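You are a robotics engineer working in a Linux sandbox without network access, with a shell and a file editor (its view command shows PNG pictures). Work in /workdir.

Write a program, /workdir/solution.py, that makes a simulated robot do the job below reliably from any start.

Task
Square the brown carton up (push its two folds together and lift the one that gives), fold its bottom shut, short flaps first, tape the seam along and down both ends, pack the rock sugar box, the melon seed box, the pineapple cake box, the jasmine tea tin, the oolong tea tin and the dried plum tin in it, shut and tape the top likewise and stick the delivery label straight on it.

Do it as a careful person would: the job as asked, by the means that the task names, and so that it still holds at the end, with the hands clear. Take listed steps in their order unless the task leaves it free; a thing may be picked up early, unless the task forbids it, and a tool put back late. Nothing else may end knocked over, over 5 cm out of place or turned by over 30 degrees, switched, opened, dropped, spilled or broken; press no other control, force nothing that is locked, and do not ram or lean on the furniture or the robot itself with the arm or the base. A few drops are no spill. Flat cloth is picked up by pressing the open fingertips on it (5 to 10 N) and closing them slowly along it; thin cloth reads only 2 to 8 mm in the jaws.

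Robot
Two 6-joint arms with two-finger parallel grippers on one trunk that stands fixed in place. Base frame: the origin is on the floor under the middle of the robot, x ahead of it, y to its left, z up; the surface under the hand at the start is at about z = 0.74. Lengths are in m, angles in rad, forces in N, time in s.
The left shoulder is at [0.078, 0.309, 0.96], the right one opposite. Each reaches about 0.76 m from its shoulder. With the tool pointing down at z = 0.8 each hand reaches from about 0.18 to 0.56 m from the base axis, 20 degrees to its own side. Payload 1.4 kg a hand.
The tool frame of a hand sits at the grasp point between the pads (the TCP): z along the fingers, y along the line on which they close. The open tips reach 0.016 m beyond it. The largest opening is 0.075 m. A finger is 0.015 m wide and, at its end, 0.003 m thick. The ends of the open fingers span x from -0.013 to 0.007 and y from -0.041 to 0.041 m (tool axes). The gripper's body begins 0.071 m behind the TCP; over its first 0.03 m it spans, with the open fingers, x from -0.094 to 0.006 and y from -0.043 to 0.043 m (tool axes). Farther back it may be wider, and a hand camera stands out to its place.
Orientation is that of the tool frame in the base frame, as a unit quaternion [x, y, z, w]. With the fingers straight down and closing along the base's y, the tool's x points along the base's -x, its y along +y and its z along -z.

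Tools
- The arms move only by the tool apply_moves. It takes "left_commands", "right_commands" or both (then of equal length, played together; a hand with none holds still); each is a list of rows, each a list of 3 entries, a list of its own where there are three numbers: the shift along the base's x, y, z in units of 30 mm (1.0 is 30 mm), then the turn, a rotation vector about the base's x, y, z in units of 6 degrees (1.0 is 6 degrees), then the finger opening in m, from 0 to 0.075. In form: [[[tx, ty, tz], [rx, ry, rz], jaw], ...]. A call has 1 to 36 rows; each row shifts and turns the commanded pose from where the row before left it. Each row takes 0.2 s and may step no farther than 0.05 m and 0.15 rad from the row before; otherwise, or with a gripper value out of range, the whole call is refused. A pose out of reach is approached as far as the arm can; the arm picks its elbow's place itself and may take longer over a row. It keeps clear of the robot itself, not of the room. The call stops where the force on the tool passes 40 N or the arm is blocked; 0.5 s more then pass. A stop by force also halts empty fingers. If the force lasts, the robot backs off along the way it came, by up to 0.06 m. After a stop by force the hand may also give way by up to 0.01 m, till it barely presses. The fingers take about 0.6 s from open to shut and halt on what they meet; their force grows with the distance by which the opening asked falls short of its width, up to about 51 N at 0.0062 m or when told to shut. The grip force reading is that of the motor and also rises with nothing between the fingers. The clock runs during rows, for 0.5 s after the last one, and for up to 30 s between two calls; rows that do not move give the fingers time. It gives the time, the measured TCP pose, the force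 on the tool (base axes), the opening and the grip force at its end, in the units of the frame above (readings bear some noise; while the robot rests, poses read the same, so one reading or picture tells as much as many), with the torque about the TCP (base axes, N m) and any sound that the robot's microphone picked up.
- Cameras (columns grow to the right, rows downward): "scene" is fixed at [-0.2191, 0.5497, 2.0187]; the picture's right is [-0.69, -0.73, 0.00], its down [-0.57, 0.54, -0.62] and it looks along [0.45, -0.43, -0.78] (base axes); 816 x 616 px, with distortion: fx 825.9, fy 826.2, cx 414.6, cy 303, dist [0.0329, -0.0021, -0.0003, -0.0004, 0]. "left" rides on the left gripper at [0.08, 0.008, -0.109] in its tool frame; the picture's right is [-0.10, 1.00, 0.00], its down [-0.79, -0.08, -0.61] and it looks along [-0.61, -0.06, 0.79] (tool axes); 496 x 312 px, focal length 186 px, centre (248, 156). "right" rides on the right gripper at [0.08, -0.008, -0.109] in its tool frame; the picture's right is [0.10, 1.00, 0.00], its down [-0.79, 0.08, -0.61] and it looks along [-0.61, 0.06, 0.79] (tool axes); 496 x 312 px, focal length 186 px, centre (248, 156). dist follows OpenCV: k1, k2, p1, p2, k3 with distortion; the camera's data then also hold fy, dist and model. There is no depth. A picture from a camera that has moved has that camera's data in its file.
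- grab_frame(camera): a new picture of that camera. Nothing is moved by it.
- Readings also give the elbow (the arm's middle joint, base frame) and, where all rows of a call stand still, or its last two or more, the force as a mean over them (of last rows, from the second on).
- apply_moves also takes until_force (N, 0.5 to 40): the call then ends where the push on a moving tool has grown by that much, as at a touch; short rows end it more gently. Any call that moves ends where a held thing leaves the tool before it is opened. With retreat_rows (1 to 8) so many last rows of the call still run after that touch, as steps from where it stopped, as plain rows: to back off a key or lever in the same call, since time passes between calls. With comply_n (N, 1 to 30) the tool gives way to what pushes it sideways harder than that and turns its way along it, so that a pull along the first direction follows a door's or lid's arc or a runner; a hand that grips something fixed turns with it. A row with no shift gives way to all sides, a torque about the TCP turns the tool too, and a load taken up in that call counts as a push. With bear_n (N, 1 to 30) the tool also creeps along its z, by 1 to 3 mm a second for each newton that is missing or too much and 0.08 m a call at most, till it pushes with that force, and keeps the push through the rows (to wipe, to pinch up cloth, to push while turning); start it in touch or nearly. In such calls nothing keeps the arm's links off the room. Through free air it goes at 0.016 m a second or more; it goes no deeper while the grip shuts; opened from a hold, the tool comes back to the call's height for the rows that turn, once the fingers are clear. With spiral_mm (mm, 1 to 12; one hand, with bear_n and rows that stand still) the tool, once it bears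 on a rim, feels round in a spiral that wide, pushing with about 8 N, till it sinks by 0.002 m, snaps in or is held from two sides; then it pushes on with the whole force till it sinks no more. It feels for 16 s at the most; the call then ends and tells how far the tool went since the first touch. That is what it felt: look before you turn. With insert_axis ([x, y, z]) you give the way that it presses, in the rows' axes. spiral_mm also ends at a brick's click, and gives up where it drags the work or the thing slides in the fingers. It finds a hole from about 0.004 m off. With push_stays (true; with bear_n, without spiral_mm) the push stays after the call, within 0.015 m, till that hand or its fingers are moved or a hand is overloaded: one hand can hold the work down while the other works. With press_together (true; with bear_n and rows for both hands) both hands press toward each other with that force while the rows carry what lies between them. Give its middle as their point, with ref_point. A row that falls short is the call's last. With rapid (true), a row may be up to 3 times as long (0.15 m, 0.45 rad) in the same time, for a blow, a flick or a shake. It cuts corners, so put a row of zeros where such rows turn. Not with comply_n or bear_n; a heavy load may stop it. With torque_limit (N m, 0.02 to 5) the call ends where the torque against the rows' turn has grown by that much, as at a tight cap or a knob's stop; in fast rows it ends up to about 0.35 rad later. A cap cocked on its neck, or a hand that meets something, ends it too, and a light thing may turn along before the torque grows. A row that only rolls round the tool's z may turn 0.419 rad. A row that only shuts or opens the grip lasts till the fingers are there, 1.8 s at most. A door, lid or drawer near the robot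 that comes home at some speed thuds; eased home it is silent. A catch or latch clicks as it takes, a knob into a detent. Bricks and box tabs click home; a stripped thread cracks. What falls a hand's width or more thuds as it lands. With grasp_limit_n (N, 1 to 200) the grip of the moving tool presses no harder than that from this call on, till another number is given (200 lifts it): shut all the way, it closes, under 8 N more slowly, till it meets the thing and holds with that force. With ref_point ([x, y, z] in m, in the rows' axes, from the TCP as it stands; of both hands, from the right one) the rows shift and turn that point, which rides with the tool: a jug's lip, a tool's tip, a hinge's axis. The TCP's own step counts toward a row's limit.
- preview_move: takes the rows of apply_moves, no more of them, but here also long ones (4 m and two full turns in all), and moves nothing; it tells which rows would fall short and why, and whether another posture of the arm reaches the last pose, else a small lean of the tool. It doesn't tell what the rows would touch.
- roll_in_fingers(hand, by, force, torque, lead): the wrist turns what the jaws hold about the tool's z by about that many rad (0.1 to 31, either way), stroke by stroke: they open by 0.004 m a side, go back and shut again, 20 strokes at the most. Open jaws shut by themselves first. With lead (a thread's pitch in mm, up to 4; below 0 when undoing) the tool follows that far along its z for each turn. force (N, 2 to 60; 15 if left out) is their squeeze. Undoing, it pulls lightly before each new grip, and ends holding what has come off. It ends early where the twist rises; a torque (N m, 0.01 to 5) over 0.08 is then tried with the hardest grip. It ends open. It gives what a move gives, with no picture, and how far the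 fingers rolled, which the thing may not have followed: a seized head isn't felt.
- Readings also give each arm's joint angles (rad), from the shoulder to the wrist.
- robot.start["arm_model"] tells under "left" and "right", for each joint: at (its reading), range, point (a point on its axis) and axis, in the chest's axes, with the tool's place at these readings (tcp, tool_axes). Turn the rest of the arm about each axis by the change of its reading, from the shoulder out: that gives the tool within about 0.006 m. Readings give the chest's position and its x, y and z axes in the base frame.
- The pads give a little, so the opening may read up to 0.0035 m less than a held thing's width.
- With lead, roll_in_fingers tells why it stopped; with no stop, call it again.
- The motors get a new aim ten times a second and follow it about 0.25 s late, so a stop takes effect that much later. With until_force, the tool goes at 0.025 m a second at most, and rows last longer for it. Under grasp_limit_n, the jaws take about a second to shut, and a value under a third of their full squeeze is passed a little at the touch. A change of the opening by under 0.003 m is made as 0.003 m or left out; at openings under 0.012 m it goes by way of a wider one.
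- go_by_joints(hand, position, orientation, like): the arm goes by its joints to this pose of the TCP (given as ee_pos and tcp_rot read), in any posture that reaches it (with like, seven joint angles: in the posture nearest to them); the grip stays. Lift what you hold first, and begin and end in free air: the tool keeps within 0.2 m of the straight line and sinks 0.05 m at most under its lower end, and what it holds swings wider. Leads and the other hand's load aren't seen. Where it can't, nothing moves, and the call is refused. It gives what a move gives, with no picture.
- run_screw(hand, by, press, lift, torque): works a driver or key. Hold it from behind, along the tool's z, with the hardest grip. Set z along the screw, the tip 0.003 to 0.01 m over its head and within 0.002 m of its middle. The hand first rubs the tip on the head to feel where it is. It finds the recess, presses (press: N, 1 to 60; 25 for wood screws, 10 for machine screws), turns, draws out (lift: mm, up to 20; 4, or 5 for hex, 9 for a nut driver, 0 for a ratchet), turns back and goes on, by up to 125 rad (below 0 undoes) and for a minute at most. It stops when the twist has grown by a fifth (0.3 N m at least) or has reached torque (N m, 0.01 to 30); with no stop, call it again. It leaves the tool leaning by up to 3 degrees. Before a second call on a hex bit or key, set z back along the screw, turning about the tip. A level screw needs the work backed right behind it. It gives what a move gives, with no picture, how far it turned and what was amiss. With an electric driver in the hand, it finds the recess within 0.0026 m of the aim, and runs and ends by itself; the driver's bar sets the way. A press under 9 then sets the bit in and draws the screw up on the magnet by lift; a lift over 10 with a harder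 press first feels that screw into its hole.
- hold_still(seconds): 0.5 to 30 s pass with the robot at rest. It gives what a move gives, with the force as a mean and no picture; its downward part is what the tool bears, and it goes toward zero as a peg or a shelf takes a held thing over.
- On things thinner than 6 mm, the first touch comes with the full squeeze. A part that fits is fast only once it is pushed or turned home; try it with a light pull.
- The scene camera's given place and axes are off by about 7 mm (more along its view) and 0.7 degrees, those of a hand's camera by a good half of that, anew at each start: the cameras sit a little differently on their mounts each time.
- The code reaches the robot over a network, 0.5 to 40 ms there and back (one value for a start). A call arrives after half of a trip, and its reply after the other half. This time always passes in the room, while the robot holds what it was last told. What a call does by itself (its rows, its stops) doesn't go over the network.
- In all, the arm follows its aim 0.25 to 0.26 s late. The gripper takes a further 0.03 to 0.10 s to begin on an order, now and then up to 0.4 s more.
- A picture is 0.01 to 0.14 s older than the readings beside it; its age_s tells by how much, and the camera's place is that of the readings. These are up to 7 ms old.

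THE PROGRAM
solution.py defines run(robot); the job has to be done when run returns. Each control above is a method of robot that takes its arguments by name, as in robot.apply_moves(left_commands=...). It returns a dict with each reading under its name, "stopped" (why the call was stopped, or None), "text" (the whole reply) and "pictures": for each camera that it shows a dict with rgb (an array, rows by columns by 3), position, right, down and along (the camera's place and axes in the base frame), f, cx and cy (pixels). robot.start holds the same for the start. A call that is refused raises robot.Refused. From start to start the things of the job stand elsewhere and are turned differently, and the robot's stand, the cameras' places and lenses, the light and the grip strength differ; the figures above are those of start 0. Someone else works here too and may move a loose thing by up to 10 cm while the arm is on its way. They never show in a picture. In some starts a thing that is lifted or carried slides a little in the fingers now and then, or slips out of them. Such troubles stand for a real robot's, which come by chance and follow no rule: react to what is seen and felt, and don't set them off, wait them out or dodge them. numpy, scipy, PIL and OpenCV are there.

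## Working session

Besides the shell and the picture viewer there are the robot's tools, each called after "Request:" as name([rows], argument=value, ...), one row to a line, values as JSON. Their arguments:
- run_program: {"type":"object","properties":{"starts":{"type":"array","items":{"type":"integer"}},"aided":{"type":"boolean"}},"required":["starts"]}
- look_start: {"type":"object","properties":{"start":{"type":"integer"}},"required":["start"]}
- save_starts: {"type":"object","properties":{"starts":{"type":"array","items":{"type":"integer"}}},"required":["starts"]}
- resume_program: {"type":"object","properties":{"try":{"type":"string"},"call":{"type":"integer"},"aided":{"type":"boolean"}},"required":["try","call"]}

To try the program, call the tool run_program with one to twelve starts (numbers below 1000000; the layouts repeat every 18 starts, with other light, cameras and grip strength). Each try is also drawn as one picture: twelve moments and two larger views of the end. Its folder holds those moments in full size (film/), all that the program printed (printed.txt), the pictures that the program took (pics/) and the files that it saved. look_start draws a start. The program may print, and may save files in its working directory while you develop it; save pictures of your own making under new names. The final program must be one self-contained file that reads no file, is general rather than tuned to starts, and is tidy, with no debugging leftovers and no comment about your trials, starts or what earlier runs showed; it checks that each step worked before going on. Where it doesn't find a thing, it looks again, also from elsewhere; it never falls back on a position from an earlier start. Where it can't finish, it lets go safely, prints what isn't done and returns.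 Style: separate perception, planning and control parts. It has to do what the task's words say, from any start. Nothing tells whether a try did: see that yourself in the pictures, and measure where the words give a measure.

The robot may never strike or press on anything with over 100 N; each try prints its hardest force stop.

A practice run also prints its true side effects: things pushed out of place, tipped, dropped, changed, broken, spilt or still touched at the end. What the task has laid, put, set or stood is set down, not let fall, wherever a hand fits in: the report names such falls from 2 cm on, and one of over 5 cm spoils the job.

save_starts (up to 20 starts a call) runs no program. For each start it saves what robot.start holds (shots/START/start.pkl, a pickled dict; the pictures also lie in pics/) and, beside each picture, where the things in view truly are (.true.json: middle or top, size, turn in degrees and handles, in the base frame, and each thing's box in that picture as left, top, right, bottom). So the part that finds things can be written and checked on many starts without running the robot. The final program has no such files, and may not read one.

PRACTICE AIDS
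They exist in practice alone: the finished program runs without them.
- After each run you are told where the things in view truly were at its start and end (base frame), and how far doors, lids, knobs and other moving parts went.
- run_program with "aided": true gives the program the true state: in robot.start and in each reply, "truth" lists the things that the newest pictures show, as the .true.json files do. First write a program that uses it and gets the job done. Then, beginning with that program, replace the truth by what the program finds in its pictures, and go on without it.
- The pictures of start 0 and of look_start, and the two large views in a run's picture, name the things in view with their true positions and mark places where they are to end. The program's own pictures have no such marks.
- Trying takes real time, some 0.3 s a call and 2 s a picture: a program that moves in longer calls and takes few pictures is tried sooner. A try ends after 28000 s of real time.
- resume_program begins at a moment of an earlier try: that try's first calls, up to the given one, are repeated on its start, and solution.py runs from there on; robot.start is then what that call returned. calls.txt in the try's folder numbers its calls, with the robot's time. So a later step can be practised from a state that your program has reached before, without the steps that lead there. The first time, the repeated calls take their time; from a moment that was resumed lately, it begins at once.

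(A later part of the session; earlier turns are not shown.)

```bash
cd /workdir; cat src/h_work.py src/h_work2.py
```

```text
# ======================================================================================
# The job: looking and getting about
# ======================================================================================

MIDDLE = vec(0.39, -0.14, TABLE)        # where both hands work well on the carton
NAMES = ['carton', 'gun', 'feeder'] + [good.name for good in GOODS]
BEFORE_LOOKING = [standing_block(vec(0.5, -0.1), (0.9, 1.6, 0.09)), standing_block(vec(0.9, -0.3), (0.5, 1.2, 0.33)),
                  standing_block(vec(0.6, -0.9), (0.9, 0.5, 0.17))]


class Workplace:
    """The robot with what it knows of the things around it."""

    def __init__(self, robot):
        self.arms = Arms(robot)
        self.eyes = Eyes(self.arms)
        self.things, self.packed = {}, []
        self.shapes = []        # those that the carton has gone through since it was last seen
        self.table, self.fixtures, self.gun_home = None, BEFORE_LOOKING, None
        scene = View.of(robot.start['pictures'][SCENE])
        self.scene_camera = scene.position
        self.parked = {hand: parking_posture(self.arms.arm[hand], scene, self.fixtures) for hand in SIDE}

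    @property
    def carton(self):
        return self.things['carton']

    def others(self, *names):
        return [thing for name, thing in self.things.items() if name not in names]

    def space(self, hand, *without, extra=(), alone=False):
        """What a hand has to keep clear of, leaving out the named things."""
        return Space(self.arms.arm[hand], blocks_of([*self.others(*without), *extra]) + self.fixtures,
                     None if alone else self.arms.balls(OTHER[hand]), self.arms.load[hand])

    def travel_to(self, hand, q, jaw, *without):
        self.arms.by_joints(hand, plan_travel(self.space(hand, *without), self.arms.joints(hand), q, jaw), jaw)

    def travel(self, hand, waypoint, *without):
        self.travel_to(hand, self.arms.arm[hand].joints(waypoint.p, waypoint.R)[0], waypoint.jaw, *without)

    def park(self, *hands):
        for hand in hands or SIDE:
            if norm(self.arms.joints(hand) - self.parked[hand]) > 0.15:
                self.travel_to(hand, self.parked[hand], self.arms.command[hand][2])

    def planner(self, name='carton', *without):
        """A planner for work on the named thing that begins with the arms parked."""
        return Planner(self.arms.arm, self.parked, self.arms.load,
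                       blocks_of(self.others(name, *without)) + self.fixtures, self.table)

    def perform(self, legs, name='carton'):
        """Go through the legs of a manoeuvre, checking after each that the hands did as planned."""
        arms, felt = self.arms, dict.fromkeys(SIDE, 0.0)
        for leg in legs:
            if leg.after and name == 'carton':
                self.shapes += [self.carton, *passing(self.carton, leg.after)]
            chains = {hand: [w.shifted(felt[hand] * Z) for w in chain] for hand, chain in leg.chains.items()}
            ends = {hand: chain[-1] for hand, chain in chains.items()}
            if leg.speed:
                arms.follow(leg.speed, leg.rows, **chains)
            if leg.exact or leg.level:
                arms.settle(ends, leg.level)
            for hand, waypoint in ends.items():
                if not leg.speed:
                    self.travel(hand, waypoint)
                if norm(arms.pose(hand)[0] - waypoint.p) > leg.slack:
                    raise Trouble(f'the {hand} hand is not where it should be')
                if leg.width and not leg.width[0] < arms.width(hand) < leg.width[1]:
                    raise Slipped(f'the {hand} hand does not hold what it should')
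                if leg.feels:
                    p, R = arms.pose(hand)
                    felt[hand] += (p + R @ waypoint.R.T @ (waypoint.point - waypoint.p) - waypoint.point)[2]
            if leg.sound and not arms.heard(leg.sound):
                raise Trouble('the tape does not come off the roll')
            if leg.hold:
                arms.wait(leg.hold)
            if leg.after:
                self.things[name] = leg.after

    def manoeuvre(self, options, what, name='carton', floor=0.0):
        legs, _ = self.planner(name).choose(options, self.things[name], floor)
        if legs is None:
            raise Trouble(f'no way to {what}')
        self.perform(legs, name)

    def inspect(self, *guesses, looks=1):
        """See how the carton stands: as believed or as one of the guesses. Both hands must be free."""
        carton, others, views = self.things['carton'], self.others('carton'), []
        target = carton.hull().middle
        for hand in (RIGHT, LEFT):
            self.park(OTHER[hand])
            q = watching(self.space(hand), target, self.scene_camera, self.arms.joints(hand))
            self.travel_to(hand, self.parked[hand] if q is None else q, OPEN)
            views += [self.eyes.look(hand), self.eyes.look(SCENE)]
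            found = find_carton([carton, *guesses], views, others) if len(views) >= 2 * looks else None
            if found is not None:
                self.things['carton'], self.shapes = found, []
                self.park(hand)
                return found
        raise Trouble('the carton is not to be seen as it should be')

    def shoot_from(self, hand, q):
        self.travel_to(hand, q, OPEN)
        return self.eyes.shoot(hand)

    def find(self, name, hand, from_here=False):
        """Find a thing anew with a free hand's camera and the scene camera, and failing that from elsewhere."""
        thing, others, views = self.things[name], self.others(name), []
        target = thing.place + 0.03 * Z
        first = None if from_here else watching(self.space(hand), target, self.scene_camera, self.arms.joints(hand))
        for turn_of_looking in range(4):
            if turn_of_looking:
                self.park(hand)
                hand = OTHER[hand] if self.arms.load[OTHER[hand]] is None else hand
                views.append(self.eyes.look(SCENE))
                first = next(reversed(varied_viewpoints(self.space(hand), [target] * turn_of_looking)), None)
            if first is not None:
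                self.travel_to(hand, first, OPEN)
            views += [self.eyes.look(hand)] + [self.eyes.look(SCENE) for _ in range(not turn_of_looking)]
            found = find_again(thing, views, others)
            if found is not None:
                self.things[name] = found
                return found
        raise Trouble(f'the {name} is not to be seen')

    def views_of(self, spots, facing=Z):
        """Views of spots on a face, one after the other: the scene camera's, then those of the free hands."""
        self.park()
        yield self.eyes.look(SCENE)
        options = facing_viewpoints({hand: self.space(hand) for hand in SIDE}, spots, facing, self.others())
        for hand, q in options[:1] + options[len(options) // 3:][:1]:
            self.travel_to(hand, q, OPEN)
            view = self.eyes.look(hand)
            self.park(hand)
            yield view

    def is_there(self, good):
        """Whether the top of a good, or the label, shows its colour where it is believed to be."""
        spots = good.top_spots()
        shares = (colour_share(view, spots, good.colour, self.others()) for view in self.views_of(spots))
        return any(share is not None and share > 0.25 for share in shares)

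    def refresh(self):
        """Notice, in a picture of the whole table, which things have been moved."""
        view = self.eyes.look(SCENE)
        for name, thing in list(self.things.items()):
            outline = Outline(view, thing.solids() + hiding(self.others(name)), 3)
            if name != 'carton' and len(outline.pixels) > 10 and outline.share() < SURE:
                self.things[name] = find_again(thing, [view], self.others(name)) or thing

    def draw_back(self, hand):
        """Stop pushing, and draw the hand with what it holds back from whatever it is at."""
        arms = self.arms
        arms.relax(hand)
        for _ in range(2):
            space, here = self.space(hand), arms.here(hand)
            if space.clearance(arms.joints(hand), arms.width(hand)) < 0.02:
                ways = [[here.shifted(t * way) for t in (0.3, 0.6, 1)] for up in (0.07, 0.12, 0.2, 0.03)
                        for way in (up * Z, up * Z - 0.04 * here.R[:, 2], -up * here.R[:, 2])]
                with contextlib.suppress(Trouble):
                    return arms.go(hand, *max(ways, key=lambda way: sum(min(0.3, merit(space, [w], True)) for w in way)),
                                   speed=0.06)

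    def back_off(self, hand):
        """Let go, and draw the hand back."""
        arms = self.arms
        arms.load[hand] = None
        if arms.command[hand][2] == 0 and arms.width(hand) > 0.001:
            arms.go(hand, arms.here(hand, jaw=min(OPEN, arms.width(hand) + 0.02)), speed=0.03, rows=6)
        self.draw_back(hand)
        arms.limit_grip(hand)

    def attempt(self, step, *arguments, tries=4):
        """Do a step; after trouble, draw back, look again and go on from what is seen."""
        for left in reversed(range(tries)):
            try:
                if left < tries - 1:
                    self.recover()
                return step(*arguments)
            except Trouble as trouble:
                if not left:
                    raise
                print(f'Trying again: {trouble}.')

    def recover(self):
        self.arms.relax(*SIDE)
        for hand in SIDE:
            self.back_off(hand)
        self.park()
        if self.things:
            self.refresh()
            self.inspect(*self.shapes, looks=2 if self.shapes else 1)

    def survey(self):
        """Find all the things, and learn how the arms and cameras truly stand."""
        self.park()
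        shots = [self.eyes.shoot(SCENE)]
        known = find_on_table([shots[0].view], {})
        if 'carton' not in known:
            raise Trouble('the carton is not to be seen')
        carton = known['carton'].place
        goods = np.mean([known[g.name].place for g in GOODS if g.name in known] + [carton + vec(0.05, 0.33, 0)], axis=0)
        gun = known['gun'].place if 'gun' in known else carton + vec(0.04, -0.33, 0)
        feeder = known['feeder'].place if 'feeder' in known else carton + vec(0.22, 0.1, 0)
        between = (goods + carton) / 2
        targets = {LEFT: [goods, between, goods - 0.1 * X, (goods + feeder) / 2, between, goods + 0.1 * X, between, carton] + [goods] * 2,
                   RIGHT: [gun, (gun + carton) / 2, gun, (feeder + carton) / 2, carton] + [between, goods, between] * 2}
        for hand in SIDE:
            shots += [self.shoot_from(hand, q) for q in varied_viewpoints(self.space(hand), targets[hand])]
            self.park(hand)
        for _ in range(2):
            calibration, known, agreed = calibrate(shots, known)
            views = [calibration.view(shot) for shot in shots]
            known = find_on_table(views, confirmed(known, views))
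        if min(agreed[hand] for hand in SIDE) < 4:
            raise Trouble('the cameras do not agree with each other')
        missing = [name for name in NAMES if name not in known]
        if missing:
            raise Trouble('not to be seen: ' + ', '.join(missing))
        self.eyes.adopt(calibration)
        self.things, self.table = known, TableMap(views, known.values())
        self.fixtures = self.table.blocks()
        touches = [*self.touch_table(LEFT, goods, MIDDLE, between), *self.touch_table(RIGHT, between, MIDDLE, gun)]
        calibration, self.things, _ = calibrate(shots, known, touches)
        self.eyes.adopt(calibration)
        self.gun_home = self.things['gun']

    def touch_table(self, hand, *targets):
        """Bear on the table near each target; yields the hand with its joint readings there."""
        for touch in table_touches(self.space(hand), self.table, targets):
            above = touch.shifted(0.05 * Z, force=NONE)
            self.perform([reach(hand, above), move(hand, above.shifted(-0.04 * Z), touch.shifted(-0.004 * Z), rows=4)])
            yield hand, self.arms.joints(hand)
            self.arms.go(hand, above.shifted(-0.045 * Z), above, rows=2)
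        self.park(hand)


# ======================================================================================
# The job: carrying goods
# ======================================================================================

GOOD_GRIP = 12      # newtons


class Carrying(Workplace):
    def loose_goods(self):
        return [self.things[good.name] for good in GOODS if good.name in self.things]

    def free_spots(self, good, near, gap):
        spots = np.array([[x, y, TABLE] for x in np.arange(0.26, 0.65, 0.015) for y in np.arange(-0.15, 0.3, 0.015)])
        room = np.min([block.distance(spots + 0.02 * Z) for block in blocks_of(self.others(good.name)) + self.fixtures], axis=0)
        return sorted(spots[(room > gap) & (self.table.room_at(spots) > 0.038)], key=lambda spot: norm(spot - near))

    def take(self, carry):
        arms, hand, good = self.arms, carry.hand, carry.good
        above, grasp = carry.taking
        width = (width_across(good, grasp) - 0.006, width_across(good, grasp) + 0.004)
        self.perform([move(hand, grasp.shifted(0.02 * Z), exact=True), move(hand, grasp, speed=0.05, exact=True, slack=0.008)])
        arms.limit_grip(hand, GOOD_GRIP)
        if not width[0] < arms.grip(hand, 0) < width[1]:
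            raise Trouble(f'the {good.name} is not between the fingers')
        arms.load[hand] = held(good, grasp)
        self.perform([move(hand, replace(grasp, jaw=0).shifted(0.012 * Z), replace(above, jaw=0), rows=3, width=width)])
        return width

    def carry(self, carry):
        """Take a good and set it down; if its way is blocked, put it back."""
        arms, hand, name = self.arms, carry.hand, carry.good.name
        width = self.take(carry)
        del self.things[name]
        try:
            self.perform([reach(hand, carry.setting[0]),
                          *(move(hand, w, exact=True, width=width, slack=0.012) for w in carry.setting[:-1]),
                          move(hand, carry.setting[-1], speed=0.04, width=width, slack=0.018)])
        except Trouble:
            self.things[name] = carry.good
            if width[0] < arms.width(hand) < width[1]:
                self.draw_back(hand)
                self.travel(hand, replace(carry.taking[0], jaw=0), name)
                arms.go(hand, *(replace(w, jaw=0) for w in carry.taking), speed=0.05)
            raise
        arms.load[hand] = None
        if carry.packs:
            self.packed.append(carry.result)
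        else:
            self.things[name] = carry.result
        arms.grip(hand, carry.leaving[0].jaw)
        arms.go(hand, *carry.leaving[1:], speed=0.06)
        arms.limit_grip(hand)
        if carry.packs and not self.is_there(carry.result):
            self.things[name] = self.packed.pop()
            raise Trouble(f'the {name} is not to be seen in the carton')

    def make_carry(self, plan):
        """Make the carry that plan() gives, if any. A good that is not where it was planned for is planned for anew."""
        for _ in range(4):
            self.park()
            self.refresh()
            carry = plan()
            if carry is None:
                return False
            self.travel(carry.hand, carry.taking[0])
            seen = self.find(carry.good.name, carry.hand, from_here=True)
            seen = replace(seen, yaw=carry.good.yaw + (0 if seen.is_round else wrap(seen.yaw - carry.good.yaw, 180)))
            if norm(seen.place - carry.good.place) < 0.012 and abs(seen.yaw - carry.good.yaw) < 12:
                if norm(self.arms.pose(carry.hand)[0] - carry.taking[0].p) > 0.03:
                    self.park(OTHER[carry.hand])
                    self.travel(carry.hand, carry.taking[0])
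                self.carry(replace(carry, good=seen, taking=[riding(w, carry.good, seen) for w in carry.taking]))
                return True
        raise Trouble('the goods do not stay where they are seen')

    def next_clearing(self):
        for good in sorted(self.loose_goods(), key=lambda good: off_the_work(good.place)):
            if off_the_work(good.place) < 0:
                spaces = {hand: self.space(hand, good.name) for hand in SIDE}
                carry = clearing(spaces, good, self.free_spots(good, vec(0.4, 0.2, TABLE), 0.043))
                if carry:
                    return carry
        return None

    def clear_space(self):
        """Set the goods aside that stand where the carton is to be worked on."""
        for _ in range(2 * len(self.loose_goods())):
            if not self.attempt(self.make_carry, self.next_clearing):
                return
```

```bash
cd /workdir; cat src/i_setup.py src/f3_tape.py
```

```text
# ======================================================================================
# The job: setting the carton up, shutting and taping it
# ======================================================================================

TAPING_PLACE = vec(0.44, -0.14, TABLE)
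FOLDED = {LEFT: 72, RIGHT: 45, FAR: 33, NEAR: 33}   # a flap that rests at this angle is folded well enough


class Setting(Carrying):
    """The steps that are done to the carton. Each goes on from what is seen, so that it can be tried again."""

    tape_begun = False      # whether the seam that is worked on may have some tape on it

    def make_room(self, work, place, yaw, leeway, enough, planner=None):
        """Slide the carton to where some work is comfortable, and on from there if it ends too far off."""
        self.clear_space()
        for share in (1, 0.6, 0.3):
            station = (planner or self.planner)().station(self.carton, place, yaw, leeway, work, share * enough)
            if station is self.carton:
                return
            for goal in self.planner().route(self.carton, station):
                self.manoeuvre(shifting(self.carton, moved_to(self.carton, goal)), 'move the carton')
                self.inspect()

    def square_up(self):
        if self.carton.lying and self.carton.shear < 68:
            self.make_room(lambda c: [(squaring(c), c)], MIDDLE - 0.02 * Y, -96, 20, 0.4)
            self.manoeuvre(squaring(self.carton), 'square the carton up')
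            if self.inspect(*self.shapes).shear < 68:
                raise Trouble('the carton is not square yet')

    def roll(self):
        self.make_room(lambda c: [(rolling(c), c)], MIDDLE, -88, 20, 0.35)
        before = self.carton
        self.manoeuvre(rolling(before), 'roll the carton')
        if self.inspect(before).lying == before.lying:
            raise Trouble('the carton has not rolled')

    def stand_up(self):
        if self.carton.lying:
            self.square_up()
            self.roll()

    def turn_over(self):
        while self.carton.lying or not self.carton.taped:
            self.roll()

    def fold_short_flaps(self):
        """Goods under the right flap keep it from being bent in as far as the left one."""
        farthest = {RIGHT: 92 if self.packed else 135, LEFT: 135}
        due = [side for side in farthest if self.carton.flaps[side] < FOLDED[side]]
        for i, side in enumerate(due):
            self.make_room(lambda c: [(folding_short(c, later, farthest[later]), c) for later in due[i:]],
                           MIDDLE + 0.03 * Y, -88, 25, 0.2 if i else 0.35)
            self.manoeuvre(folding_short(self.carton, side, farthest[side]), f'fold the {side} flap')
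            if self.inspect().flaps[side] < FOLDED[side]:
                raise Trouble(f'the {side} flap has sprung back')

    def fold_long_flaps(self):
        due = [side for side in (FAR, NEAR) if self.carton.flaps[side] < FOLDED[side]]
        for i, side in enumerate(due):
            self.make_room(lambda c: [(folding_long(c, later), c) for later in due[i:]], TAPING_PLACE, -55, 32,
                           0.2 if i else 0.35)
            self.manoeuvre(folding_long(self.carton, side), f'fold the {side} flap')
            if self.inspect().flaps[side] < FOLDED[side]:
                raise Trouble(f'the {side} flap has sprung back')

    def slide_gun(self, goal):
        self.manoeuvre(nudging_gun(self.things['gun'], goal), 'turn the tape gun', 'gun')
        self.park(RIGHT)
        self.find('gun', RIGHT)

    def take_gun(self):
        """Take the gun up for taping; returns how it lay."""
        arms = self.arms
        staging = gun_staging(self.planner('gun'), self.find('gun', RIGHT))
        if staging is not self.things['gun']:
            self.slide_gun(staging)
        self.manoeuvre(taking_gun(self.things['gun']), 'take the tape gun', 'gun')
        grasp, arms.load[RIGHT] = arms.here(RIGHT), TAPING_GRIP.load()
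        self.perform([move(RIGHT, grasp.shifted(0.01 * Z), grasp.shifted(0.06 * Z), rows=4, width=HANDLE_WIDTH)])
        return self.things.pop('gun')

    def put_gun_down(self, gun):
        """Lay the gun back as it lay. If it has slipped out of the fingers, that is where to look for it."""
        arms, down = self.arms, TAPING_GRIP.waypoint(*gun.pose())
        if arms.width(RIGHT) < HANDLE_WIDTH[0] / 2:
            arms.load[RIGHT], self.things['gun'] = None, gun
            return
        self.park(LEFT)
        self.perform([reach(RIGHT, down.shifted(0.06 * Z)), move(RIGHT, down.shifted(0.012 * Z), rows=4, exact=True),
                      move(RIGHT, down.shifted(0.002 * Z), rows=4)])
        arms.load[RIGHT], self.things['gun'] = None, gun
        self.perform([move(RIGHT, down, rows=4), release(RIGHT, replace(down, jaw=0.05)),
                      move(RIGHT, down.shifted(0.085 * Z, jaw=0.05))])

    def is_taped(self):
        """Whether tape shows all along the seam and down both ends."""
        for spots, facing in self.carton.tape_spots():
            covered = np.zeros(len(spots), bool)
            for view in self.views_of(spots, facing):
                covered |= tape_shown(view, self.carton, spots, facing)
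                if covered.all():
                    break
            if covered.mean() < 0.8:
                return False
        return True

    def lay_tape(self):
        """With the gun in hand, run it over the seam. Where tape lies already, none is heard to come off the roll."""
        sound = None if self.tape_begun else 'rip'
        self.tape_begun, self.arms.sounds = True, []
        self.manoeuvre(taping(self.carton, sound), 'tape the seam', floor=-0.3)

    def taping_planner(self):
        planner = self.planner('carton', 'gun')
        planner.loads = {LEFT: None, RIGHT: TAPING_GRIP.load()}
        return planner

    def tape(self):
        if not (self.carton.is_shut() and self.is_taped()):
            self.fold_long_flaps()
            self.make_room(lambda c: [(taping(c), c)], TAPING_PLACE, -46, 18, 0.45, self.taping_planner)
            gun = self.take_gun()
            try:
                self.lay_tape()
            except Trouble:
                self.draw_back(RIGHT)
                self.back_off(LEFT)
                raise
            finally:
                self.put_gun_down(gun)
            if not self.inspect(self.carton.with_flaps(near=55, far=55)).is_shut() or not self.is_taped():
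                raise Trouble('the seam is not taped')
        self.tape_begun = False

    def put_gun_home(self):
        gun, home = self.find('gun', RIGHT), self.gun_home
        if norm(gun.place - home.place) > 0.025 or abs(wrap(gun.yaw - home.yaw)) > 18:
            self.slide_gun(home)


# ======================================================================================
# Planning: the tape gun
# ======================================================================================

GUN_WEIGHT, GUN_BALANCE = 4.3, vec(0.03, 0.005, 0)
GUN_BALLS = np.array([[*(GUN_ROLL + 0.026 * heading(a)), 0.03] for a in range(0, 360, 60)]
                     + [[u, -0.0185, 0, 0.016] for u in (-0.14, -0.115, -0.09)]
                     + [[0.105, -0.02, 0, 0.029], [0.128, -0.037, 0, 0.026]])
ROLLER_RADIUS, HANDLE_WIDTH = 0.011, (0.015, 0.026)


@dataclass
class GunGrip:
    """How the right hand holds the gun: the pose of the tool in the gun's frame."""
    p: np.ndarray
    R: np.ndarray

    def load(self):
        return Load(GUN_WEIGHT, (GUN_BALANCE - self.p) @ self.R,
                    np.column_stack([(GUN_BALLS[:, :3] - self.p) @ self.R, GUN_BALLS[:, 3]]))

    def waypoint(self, p, R, **details):
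        """The hand's waypoint for a pose of the gun."""
        return Waypoint(p + R @ self.p, R @ self.R, **details)

    def roller(self, p, R):
        """Where the roller is at a pose of the tool."""
        return p + R @ self.R.T @ (GUN_ROLLER - self.p)

    def rolling(self, roller, onward, rise, force=NONE):
        """Waypoint for the roller's place, the level way that it goes and the handle's angle above that way."""
        head, side = -cos(rise) * onward - sin(rise) * Z, np.cross(Z, onward)
        R = np.column_stack([head, np.cross(side, head), side])
        return self.waypoint(roller - R @ GUN_ROLLER, R, force=force, point=roller)


# For taping, the hand's camera has to be on the side of the gun's head.
TAPING_GRIP = GunGrip(vec(-0.046, -0.0185, -0.008), aim(180, 100))


def taking_gun(gun):
    """Ways to grip the gun for taping; the jaws may turn it a little as they shut."""
    for spin in (0, 6, 12):
        grasp = TAPING_GRIP.waypoint(*gun.pose(), jaw=0.06)
        after = replace(gun, yaw=gun.yaw + spin, place=at_height(grasp.p + turn(Z, spin) @ (gun.place - grasp.p), TABLE))
        grasp = riding(grasp, gun, after)
        yield [reach(RIGHT, grasp.shifted(0.085 * Z)), move(RIGHT, grasp.shifted(0.012 * Z), exact=True),
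               move(RIGHT, grasp, speed=0.03, exact=True),
               move(RIGHT, replace(grasp, jaw=0), rows=5, width=HANDLE_WIDTH, after=after)]


def nudging_gun(gun, goal):
    """Ways to slide the gun over the table by its handle. To get farther out, the hand leans over."""
    way = between(gun, goal)
    for lean, (pitch, hold) in itertools.product((0, 15), ((60, -0.058), (46, -0.055), (75, -0.085))):
        grasp = GunGrip(vec(hold, GUN_HANDLE[1], 0), turn(X, -lean) @ aim(0, pitch)).waypoint(*gun.pose(), jaw=0.05)
        end = riding(grasp, gun, goal)
        yield [reach(RIGHT, grasp.shifted(0.08 * Z)), move(RIGHT, grasp, exact=True),
               move(RIGHT, replace(grasp, jaw=0), rows=4, width=HANDLE_WIDTH),
               move(RIGHT, *(replace(riding(grasp, gun, g), jaw=0, force=Z) for g in way), speed=0.05, rows=2, exact=True,
                    after=goal, swept=blocks_of(way[1:])),
               release(RIGHT, end), move(RIGHT, end.shifted(0.08 * Z))]


def gun_staging(planner, gun):
    """The nearest place of the gun in which it can be gripped for taping."""
    places = [replace(gun, place=gun.place + vec(x, y, 0), yaw=gun.yaw + spin) for spin in range(0, 91, 10)
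              for x in np.arange(-0.12, 0.07, 0.03) for y in np.arange(-0.06, 0.1, 0.03)]
    places.sort(key=lambda place: norm(place.place - gun.place) + 0.002 * (place.yaw - gun.yaw))
    for enough in (0.4, 0.15):
        for place in places:
            if planner.choose(taking_gun(place), place, enough)[0] and (place is places[0] or (
                    planner.table.room_at(place.place)[0] > 0.06 and planner.choose(nudging_gun(gun, place), gun, enough)[0])):
                return gun if place is places[0] else place
    raise Trouble('no way to take the tape gun')


ROLLER_END = HALF_LENGTH + BOARD / 2 + ROLLER_RADIUS     # where the roller is when it bears on an end wall


def on_seam(carton, onward=0.0, across=0.0, up=0.0):
    """A point given from the middle of the shut flaps; onward is the way of taping, from right to left."""
    return carton.top() + 0.0008 * Z - onward * carton.along + across * carton.across + up * Z


def roller_at(carton, onward, up, rise, forward=0.0, down=0.0):
    """Waypoint that has the gun's roller in line with the seam, and pushes with it."""
    return TAPING_GRIP.rolling(on_seam(carton, onward, 0, up), -carton.along, rise, -forward * carton.along - down * Z)


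def on_flaps(carton, up, push, jaw=0.05, against=0.0):
    """Waypoint that has a left finger over each long flap, and pushes down and against the way of taping."""
    pitch = GRIPPING_PITCH - np.interp(up, [0.02, 0.09], [0, 18])
    return fingertip(on_seam(carton, 0.05, 0, up), aim(carton.yaw, pitch), against * carton.along - push * Z, jaw)


def shutting(carton):
    """The legs that press both long flaps shut; the fingers stay wide apart while the gap between the flaps is."""
    closing = [(0.005, 0), (0.005, 6)] if carton.is_shut() else [(0.04, 1, OPEN), (0.025, 6, OPEN), (0.015, 9, 0.06)]
    return [reach(LEFT, on_flaps(carton, 0.09, 0, OPEN)), move(LEFT, on_flaps(carton, 0.068, 0, OPEN), rows=3, exact=True),
            move(LEFT, *(on_flaps(carton, *stage) for stage in closing), on_flaps(carton, 0.005, 12), rows=4, slack=0.018,
                 after=carton.with_flaps(**SHUT))]


def taping(carton, sound=None):
    """Ways to lay the tape up the right end, along the top and down the left end, and to cut it.

    The left hand holds the flaps shut and steadies the carton. The soft arm can't keep the roller bearing round an
    edge, so the roller is lifted over each; it feels the height of the top before it goes down the left end.
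    """
    def along_top(places, rise, forward=1, down=7):
        return [roller_at(carton, onward, ROLLER_RADIUS, rise, forward, down) for onward in places]

    def at_end(beyond, up, rise, back=0.0):
        return roller_at(carton, ROLLER_END + beyond, up, rise, -back)

    beginning = [
        reach(RIGHT, roller_at(carton, -ROLLER_END - 0.035, 0.03, 100)),
        move(RIGHT, roller_at(carton, -ROLLER_END - 0.02, -0.05, 100), exact=True),
        *shutting(carton),
        both(*({LEFT: on_flaps(carton, 0.005, 12, against=max(0, push - 2.5)),
                RIGHT: roller_at(carton, -ROLLER_END, up, 100, push)} for up, push in (
            (-0.05, 0), (-0.05, 6), (-0.05, 6), (-0.032, 6), (-0.014, 6), (-0.002, 5), (0.008, 1))), rows=4, sound=sound),
        move(RIGHT, roller_at(carton, -ROLLER_END, 0.026, 95), roller_at(carton, -0.1, 0.023, 90),
             *along_top([-0.1], 85, 0), *along_top((-0.075, -0.05), 80), rows=4, sound=sound),
        move(LEFT, on_flaps(carton, 0.007, 0), on_flaps(carton, 0.05, 0).shifted(-0.03 * carton.along), rows=3)]
    for swing, low in itertools.product((48, 36, 60), (30, 38)):
        def aside(push, up=0.0):
            return pressing(on_seam(carton, 0.02, 0.064, up), aim(carton.yaw - min(swing, 48), 42), push)

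        def brace(push, up=0.0, against=0.0):
            spot = pressing(on_seam(carton, 0.03, 0.049, up), aim(carton.yaw - swing, GRIPPING_PITCH - 200 * up), push)
            return replace(spot, force=spot.force - against * carton.along)

        stages = [{LEFT: brace(12, 0, 0.4 * push), RIGHT: at_end(0, up, low, push)}
                  for up, push in ((-0.015, 2.5), (-0.016, 5.8), (-0.029, 5.8), (-0.044, 5.8), (-0.058, 5.8))]
        yield [
            *beginning, move(LEFT, aside(0, 0.04), aside(0), aside(7), rows=4),
            move(RIGHT, *along_top((-0.025, 0, 0.025, 0.05), 75), *along_top([0.07], 62), *along_top([0.082], 45, 0, 6),
                 rows=4, sound=sound, feels=True),
            move(RIGHT, *along_top([0.101], 45, 0.5, 5.5), at_end(-0.016, 0.018, 43), at_end(0.026, 0.022, low),
                 at_end(0.024, -0.016, low), rows=4),
            move(LEFT, aside(0), aside(0, 0.015), brace(0, 0.015), brace(0), brace(12), rows=3),
            both(*stages[:2], rows=4, slack=0.025), both(*stages[2:], rows=4, slack=0.025, sound=sound),
            move(RIGHT, *(at_end(0, -0.058, rise, 4) for rise in (44, 50, 55, 60)), rows=4),
            both({LEFT: brace(12), RIGHT: at_end(0.025, -0.052, 52)}, rows=4),
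            move(LEFT, brace(0), brace(0, 0.04).shifted(0.025 * carton.across), rows=3)]
```

```bash
cd /workdir; cat src/g_control.py src/f0_plan.py
```

```text
# ======================================================================================
# Control
# ======================================================================================

FULL_GRIP = 200     # this limit lifts the limit on the grip


class Slipped(Trouble):
    """A held thing has left the fingers."""


class Arms:
    """Moves the two arms through waypoints and keeps the newest readings."""

    def __init__(self, robot):
        self.robot = robot
        self.reply = robot.start
        self.arm = {hand: Arm(hand) for hand in SIDE}
        self.load = {hand: None for hand in SIDE}
        self.command = {hand: (*self.read_pose(hand), self.width(hand)) for hand in SIDE}
        self.grip_limit = dict.fromkeys(SIDE, FULL_GRIP)
        self.sounds = []

    # ---- readings

    def read_pose(self, hand):
        return vec(*self.reply[hand + '_ee_pos']), Rotation.from_quat(self.reply[hand + '_tcp_rot']).as_matrix()

    def pose(self, hand):
        return self.arm[hand].pose(self.joints(hand))

    def tip(self, hand):
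        p, R = self.pose(hand)
        return p + R @ TIP

    def joints(self, hand):
        return np.delete(vec(*self.reply[hand + '_joint angles']), 2)

    def width(self, hand):
        return self.reply[hand + '_width']

    def force(self, hand):
        """The force that the tool exerts, beyond carrying its load."""
        felt = vec(*self.reply.get(hand + '_mean force', self.reply[hand + '_ft_force']))
        return -felt - (self.load[hand].weight * Z if self.load[hand] else 0)

    def balls(self, hand):
        return self.arm[hand].balls(self.joints(hand), self.width(hand), self.load[hand])

    def here(self, hand, **changes):
        return replace(Waypoint(*self.pose(hand), self.command[hand][2]), **changes)

    def picture(self, camera):
        reply = self.robot.grab_frame(camera=camera)
        self.reply = {**self.reply, **reply}
        return reply['pictures'][camera]

    def heard(self, sound):
        """Whether this sound came since the last time of asking."""
        found = any(sound in line for line in self.sounds)
        self.sounds = [line for line in self.sounds if sound not in line]
        return found

    # ---- rows

    def _call(self, method, **arguments):
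        try:
            self.reply = getattr(self.robot, method)(**arguments)
        except self.robot.Refused as refusal:
            raise Trouble(f'move refused: {refusal}') from None
        self.sounds += [line for line in self.reply['text'].split('\n') if 'heard' in line]
        return self.reply

    def _play(self, paths):
        """Send commanded poses (p, R, jaw), one a row; the shorter path waits at its end."""
        length = max(map(len, paths.values()))
        paths = {hand: path + path[-1:] * (length - len(path)) for hand, path in paths.items()}
        for first in range(0, length, 36):
            commands = {}
            for hand, path in paths.items():
                part = [self.command[hand]] + path[first:first + 36]
                commands[hand + '_commands'] = [
                    [((b[0] - a[0]) / 0.03).tolist(), (np.degrees(to_rotvec(b[1] @ a[1].T)) / 6).tolist(),
                     float(np.clip(b[2], 0, OPEN))] for a, b in zip(part, part[1:])]
            reply = self._call('apply_moves', **commands)
            for hand, path in paths.items():
                self.command[hand] = path[min(first + 36, length) - 1]
            if reply['stopped'] or 'out of reach' in reply['text']:
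                for hand in SIDE if reply['stopped'] else paths:
                    self.command[hand] = (*self.read_pose(hand), self.command[hand][2])
                why = reply['stopped'] or next(line for line in reply['text'].split('\n') if 'out of reach' in line)
                raise (Slipped if 'left the tool' in why else Trouble)(why.split(';')[0])

    def _command_for(self, hand, waypoint):
        q, room = self.arm[hand].aims(waypoint, self.load[hand])
        if room < -0.08:
            raise Trouble(f'a pose is out of reach of the {hand} arm')
        return (*ideal_pose(hand, np.clip(q, JOINT_MIN + 0.01, JOINT_MAX - 0.01)), waypoint.jaw)

    @staticmethod
    def _rows_needed(a, b, speed):
        return max(norm(b[0] - a[0]) / min(0.2 * speed, 0.045),
                   norm(to_rotvec(b[1] @ a[1].T)) / min(0.8 * speed, 0.135))

    # ---- moves

    def follow(self, speed=0.1, rows=1, **chains):
        """Take one hand, or both in step, along straight lines through their waypoints."""
        last = dict(self.command)
        paths = {hand: [] for hand in chains}
        for i in range(max(map(len, chains.values()))):
            goals = {hand: self._command_for(hand, chain[min(i, len(chain) - 1)]) for hand, chain in chains.items()}
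            count = max(rows, *(math.ceil(self._rows_needed(last[hand], goals[hand], speed)) for hand in chains))
            for hand, (p, R, jaw) in goals.items():
                p0, R0, jaw0 = last[hand]
                w = to_rotvec(R @ R0.T)
                paths[hand] += [(p0 + (p - p0) * t, from_rotvec(w * t) @ R0, jaw)
                                for t in np.arange(1, count + 1) / count]
                last[hand] = (p, R, jaw)
        self._play(paths)

    def go(self, hand, *waypoints, speed=0.1, rows=1):
        self.follow(speed, rows, **{hand: waypoints})

    def by_joints(self, hand, postures, jaw, speed=0.22):
        """Move through joint postures, evenly in the joints between them."""
        path, last = [], self.command[hand]
        for a, b in zip(postures, postures[1:]):
            t = 0.0
            while t < 1:
                step = 1 - t
                while True:
                    command = self._command_for(hand, Waypoint(*self.arm[hand].pose(a + (b - a) * (t + step)), jaw))
                    if max(self._rows_needed(last, command, speed), np.abs(b - a).max() * step / 0.17) <= 1 or step < 1e-3:
                        break
                    step *= 0.8
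                path.append(command)
                last, t = command, t + step + 1e-9
        self._play({hand: path})

    def settle(self, goals, level=False):
        """Take out what friction leaves of the hands' errors; hands that slide a thing keep their pressure on it."""
        for _ in range(3 + level):
            shifts = {hand: goal.p - self.pose(hand)[0] for hand, goal in goals.items()}
            spins = {hand: to_rotvec(goal.R @ self.pose(hand)[1].T) for hand, goal in goals.items()}
            if level:
                spread = unit(goals[LEFT].p - goals[RIGHT].p) if len(goals) == 2 else NONE
                squeeze = sum(SIDE[hand] * shifts[hand] for hand in goals) @ spread / 2 * spread
                shifts = {hand: at_height(shifts[hand] - SIDE[hand] * squeeze, 0) for hand in goals}
                spins = {hand: spins[hand] * Z * (len(goals) == 1) for hand in goals}
            shift, spin = (max(map(norm, errors.values())) for errors in (shifts, spins))
            if shift < 0.002 + 0.001 * level and spin < 0.02 or shift > 0.03 or spin > 0.13:
                return
            self._play({hand: [(self.command[hand][0] + 0.8 * shifts[hand], from_rotvec(0.8 * spins[hand]) @ self.command[hand][1],
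                                self.command[hand][2])] for hand in goals})

    def limit_grip(self, hand, force=FULL_GRIP):
        if force != self.grip_limit[hand]:
            self._call('apply_moves', grasp_limit_n=force, **{hand + '_commands': [[[0, 0, 0], [0, 0, 0], self.command[hand][2]]]})
            self.grip_limit[hand] = force

    def grip(self, hand, jaw):
        """Open or shut the fingers where they are; returns the opening reached."""
        self._play({hand: [(*self.command[hand][:2], jaw)] * 3})
        return self.width(hand)

    def relax(self, *hands):
        """Stop pushing, without moving."""
        self.follow(0.15, 2, **{hand: [self.here(hand)] for hand in hands})

    def wait(self, seconds):
        self._call('hold_still', seconds=seconds)


class Eyes:
    """Takes pictures, balances their colours and marks where the robot stands in them."""

    def __init__(self, arms):
        self.arms = arms
        self.calibration = Calibration()
        self.gains = {camera: [] for camera in (LEFT, RIGHT, SCENE)}

    def adopt(self, calibration):
        self.calibration, self.arms.arm = calibration, calibration.arm

    def shoot(self, camera):
        arms = self.arms
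        shot = Shot(camera, View.of(arms.picture(camera)), None if camera == SCENE else arms.joints(camera))
        view = self.calibration.view(shot)
        for hand in SIDE:
            if hand == camera:
                view.hide_own_hand(*arms.pose(hand), arms.width(hand))
            else:
                view.hide_balls(arms.balls(hand))
        for part in (HEAD, MAST, TRUNK):
            view.hide(part.corners(), 4)
        gains = table_gains(view)
        if gains is not None and len(self.gains[camera]) < 9:
            self.gains[camera].append(gains)
        if self.gains[camera]:
            view.rgb *= np.median(self.gains[camera], axis=0)
        return shot

    def look(self, camera):
        return self.calibration.view(self.shoot(camera))


# ======================================================================================
# Planning: manoeuvres and where to do them
# ======================================================================================

class NoRoom(Trouble):
    """No place of the carton suits some work."""


@dataclass
class Leg:
    """A part of a manoeuvre: waypoints by hand, for one hand or for both in step."""
    chains: dict
    speed: float = 0.08     # 0 for any free way to the waypoint
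    rows: int = 1           # at least so many to each waypoint
    exact: bool = False     # what friction leaves of the error is taken out at its end
    level: bool = False     # the same for hands that slide a thing over the table
    feels: bool = False     # it ends bearing down; the error in height that this shows is allowed for in later legs
    hold: float = 0.0       # seconds to stay at its end
    width: tuple = None     # the opening has to end between these
    slack: float = 0.04     # the hands have to end this near to their waypoints
    sound: str = None       # what has to be heard during it
    after: object = None    # how the thing that is worked on stands at its end
    swept: tuple = ()       # blocks that have to be clear of the other things
    comfort: float = 1.0    # it is rated no higher than this


def reach(hand, waypoint):
    return Leg({hand: [waypoint]}, 0)


def move(hand, *waypoints, **details):
    return Leg({hand: list(waypoints)}, **details)


def both(*pairs, **details):
    return Leg({hand: [pair[hand] for pair in pairs] for hand in SIDE}, **details)


def pinch_card(hand, waypoint):
    return move(hand, replace(waypoint, jaw=0), rows=4, width=(0.0005, 0.007))


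def release(hand, waypoint, **details):
    return move(hand, waypoint, rows=3, **details)


class Planner:
    """Rates manoeuvres with a thing, given the arms, their postures and loads, and the other things."""

    def __init__(self, arms, postures, loads, blocks, table):
        self.arms, self.loads, self.blocks, self.table = arms, loads, blocks, table
        self.resting = {hand: arms[hand].balls(postures[hand], OPEN, loads[hand]) + vec(0, 0, 0, 0.02) for hand in SIDE}
        self.rim = np.vstack([block.rim() for block in blocks + ROBOT_BODY])
        self.rim = self.rim[(self.rim[:, 2] > TABLE - 0.01) & (self.rim[:, 0] < 0.85)]

    def room_for(self, *blocks):
        return min(block.distance(self.rim).min() for block in blocks)

    def footing(self, carton):
        """How safely the carton stands there: on the table and clear of the other things."""
        hull = carton.hull()
        middle, corners = (self.table.room_at(carton.place + share * (hull.corners() - hull.middle)).min()
                           for share in ((0.5, 0.5) if carton.lying else (0.65, 1.0)))
        return min(self.room_for(hull), middle, corners + 0.0115) / 0.025

    def rate(self, legs, thing, floor=0.0):
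        """How comfortable a manoeuvre is, in joint room and clearance; the rating stops once it is under floor."""
        worst = min([leg.comfort for leg in legs] + [self.room_for(*leg.swept) / 0.02 for leg in legs if leg.swept])
        for leg in legs:
            for hand, chain in leg.chains.items():
                for waypoint in chain:
                    if worst < floor:
                        return worst
                    worst = min(worst, self.arms[hand].aims(waypoint, self.loads[hand])[1] / 0.3)
        balls, commanded, work = dict(self.resting), dict(self.resting), blocks_of([thing])
        for leg in legs:
            later = work if leg.after is None else blocks_of([leg.after])
            spaces = {hand: Space(self.arms[hand], self.blocks + work * (leg.speed == 0), None, self.loads[hand],
                                  work if later is work else ()) for hand in leg.chains}
            for waypoints in zip(*leg.chains.values()):
                for (hand, space), w in zip(spaces.items(), waypoints):
                    if worst < floor:
                        return worst
                    q = space.arm.joints(w.p, w.R)[0]
                    space.others, balls[hand] = balls[OTHER[hand]], space.arm.balls(q, w.jaw, space.load)
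                    worst = min(worst, space.clearance(q, w.jaw, leg.speed == 0) / 0.02)
                    commanded[hand] = balls[hand]
                    if norm(w.force) > 4:
                        commanded[hand] = space.arm.balls(space.arm.aims(w, space.load)[0], w.jaw)
                        worst = min(worst, allowed(commanded[hand], commanded[OTHER[hand]]) / 0.012)
            work = later
        return worst

    def choose(self, options, thing, floor=0.0, enough=0.6):
        """The first way that is comfortable enough or else the best, and its rating; None if none is above floor."""
        best = None
        for legs in options:
            rating = self.rate(legs, thing, floor)
            if rating > floor:
                best, floor = legs, rating
                if rating >= enough:
                    break
        return best, floor

    def station(self, carton, place, yaw, leeway, work, enough=0.5):
        """Where the carton should stand for some work: where it is, or else as near to a place and yaw as is comfortable.

        work(carton) gives each manoeuvre that is to be done there as its options and the carton at its start.
        """
        stations = [replace(carton, place=vec(x, y, TABLE), yaw=yaw + spin) for x in np.arange(0.24, 0.58, 0.015)
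                    for y in np.arange(-0.36, 0.06, 0.015) for spin in np.arange(-leeway, leeway + 1, leeway / 4)]
        stations.sort(key=lambda c: norm(c.place - place) + 0.003 * abs(c.yaw - yaw))
        best, floor = None, 0.0
        for station in [carton] + stations:
            rating = self.footing(station)
            for options, start in work(station) if rating > floor + 0.05 else ():
                legs, found = self.choose(options, start, floor + 0.05, min(rating, enough))
                rating = min(rating, found if legs else -1)
                if legs is None:
                    break
            if rating > floor + 0.05:
                best, floor = station, rating + 0.1 * (station is carton)
                if floor >= enough:
                    break
        if best is None:
            raise NoRoom('there is no room to work on the carton')
        return best

    def route(self, carton, goal):
        """The places to slide the carton to, one after the other, so as to bring it to a goal."""
        def rating(a, b, floor):
            return self.choose(shifting(a, moved_to(a, b)), a, floor, 0.25)[1]

        best, floor = [goal], rating(carton, goal, 0.0)
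        stops = [replace(carton, place=(carton.place + goal.place) / 2 + vec(x, y, 0), yaw=carton.yaw + t * (goal.yaw - carton.yaw))
                 for x in np.arange(-0.09, 0.04, 0.03) for y in np.arange(-0.09, 0.07, 0.03) for t in (0.5, 0.2, 0.8)]
        for stop in sorted(stops, key=lambda c: norm(c.place - carton.place) + norm(c.place - goal.place)):
            if floor < 0.2 and self.footing(stop) > floor + 0.05:
                found = rating(carton, stop, floor)
                found = min(found, rating(stop, goal, floor)) if found > floor else floor
                if found > floor:
                    best, floor = [stop, goal], found
        return best
```

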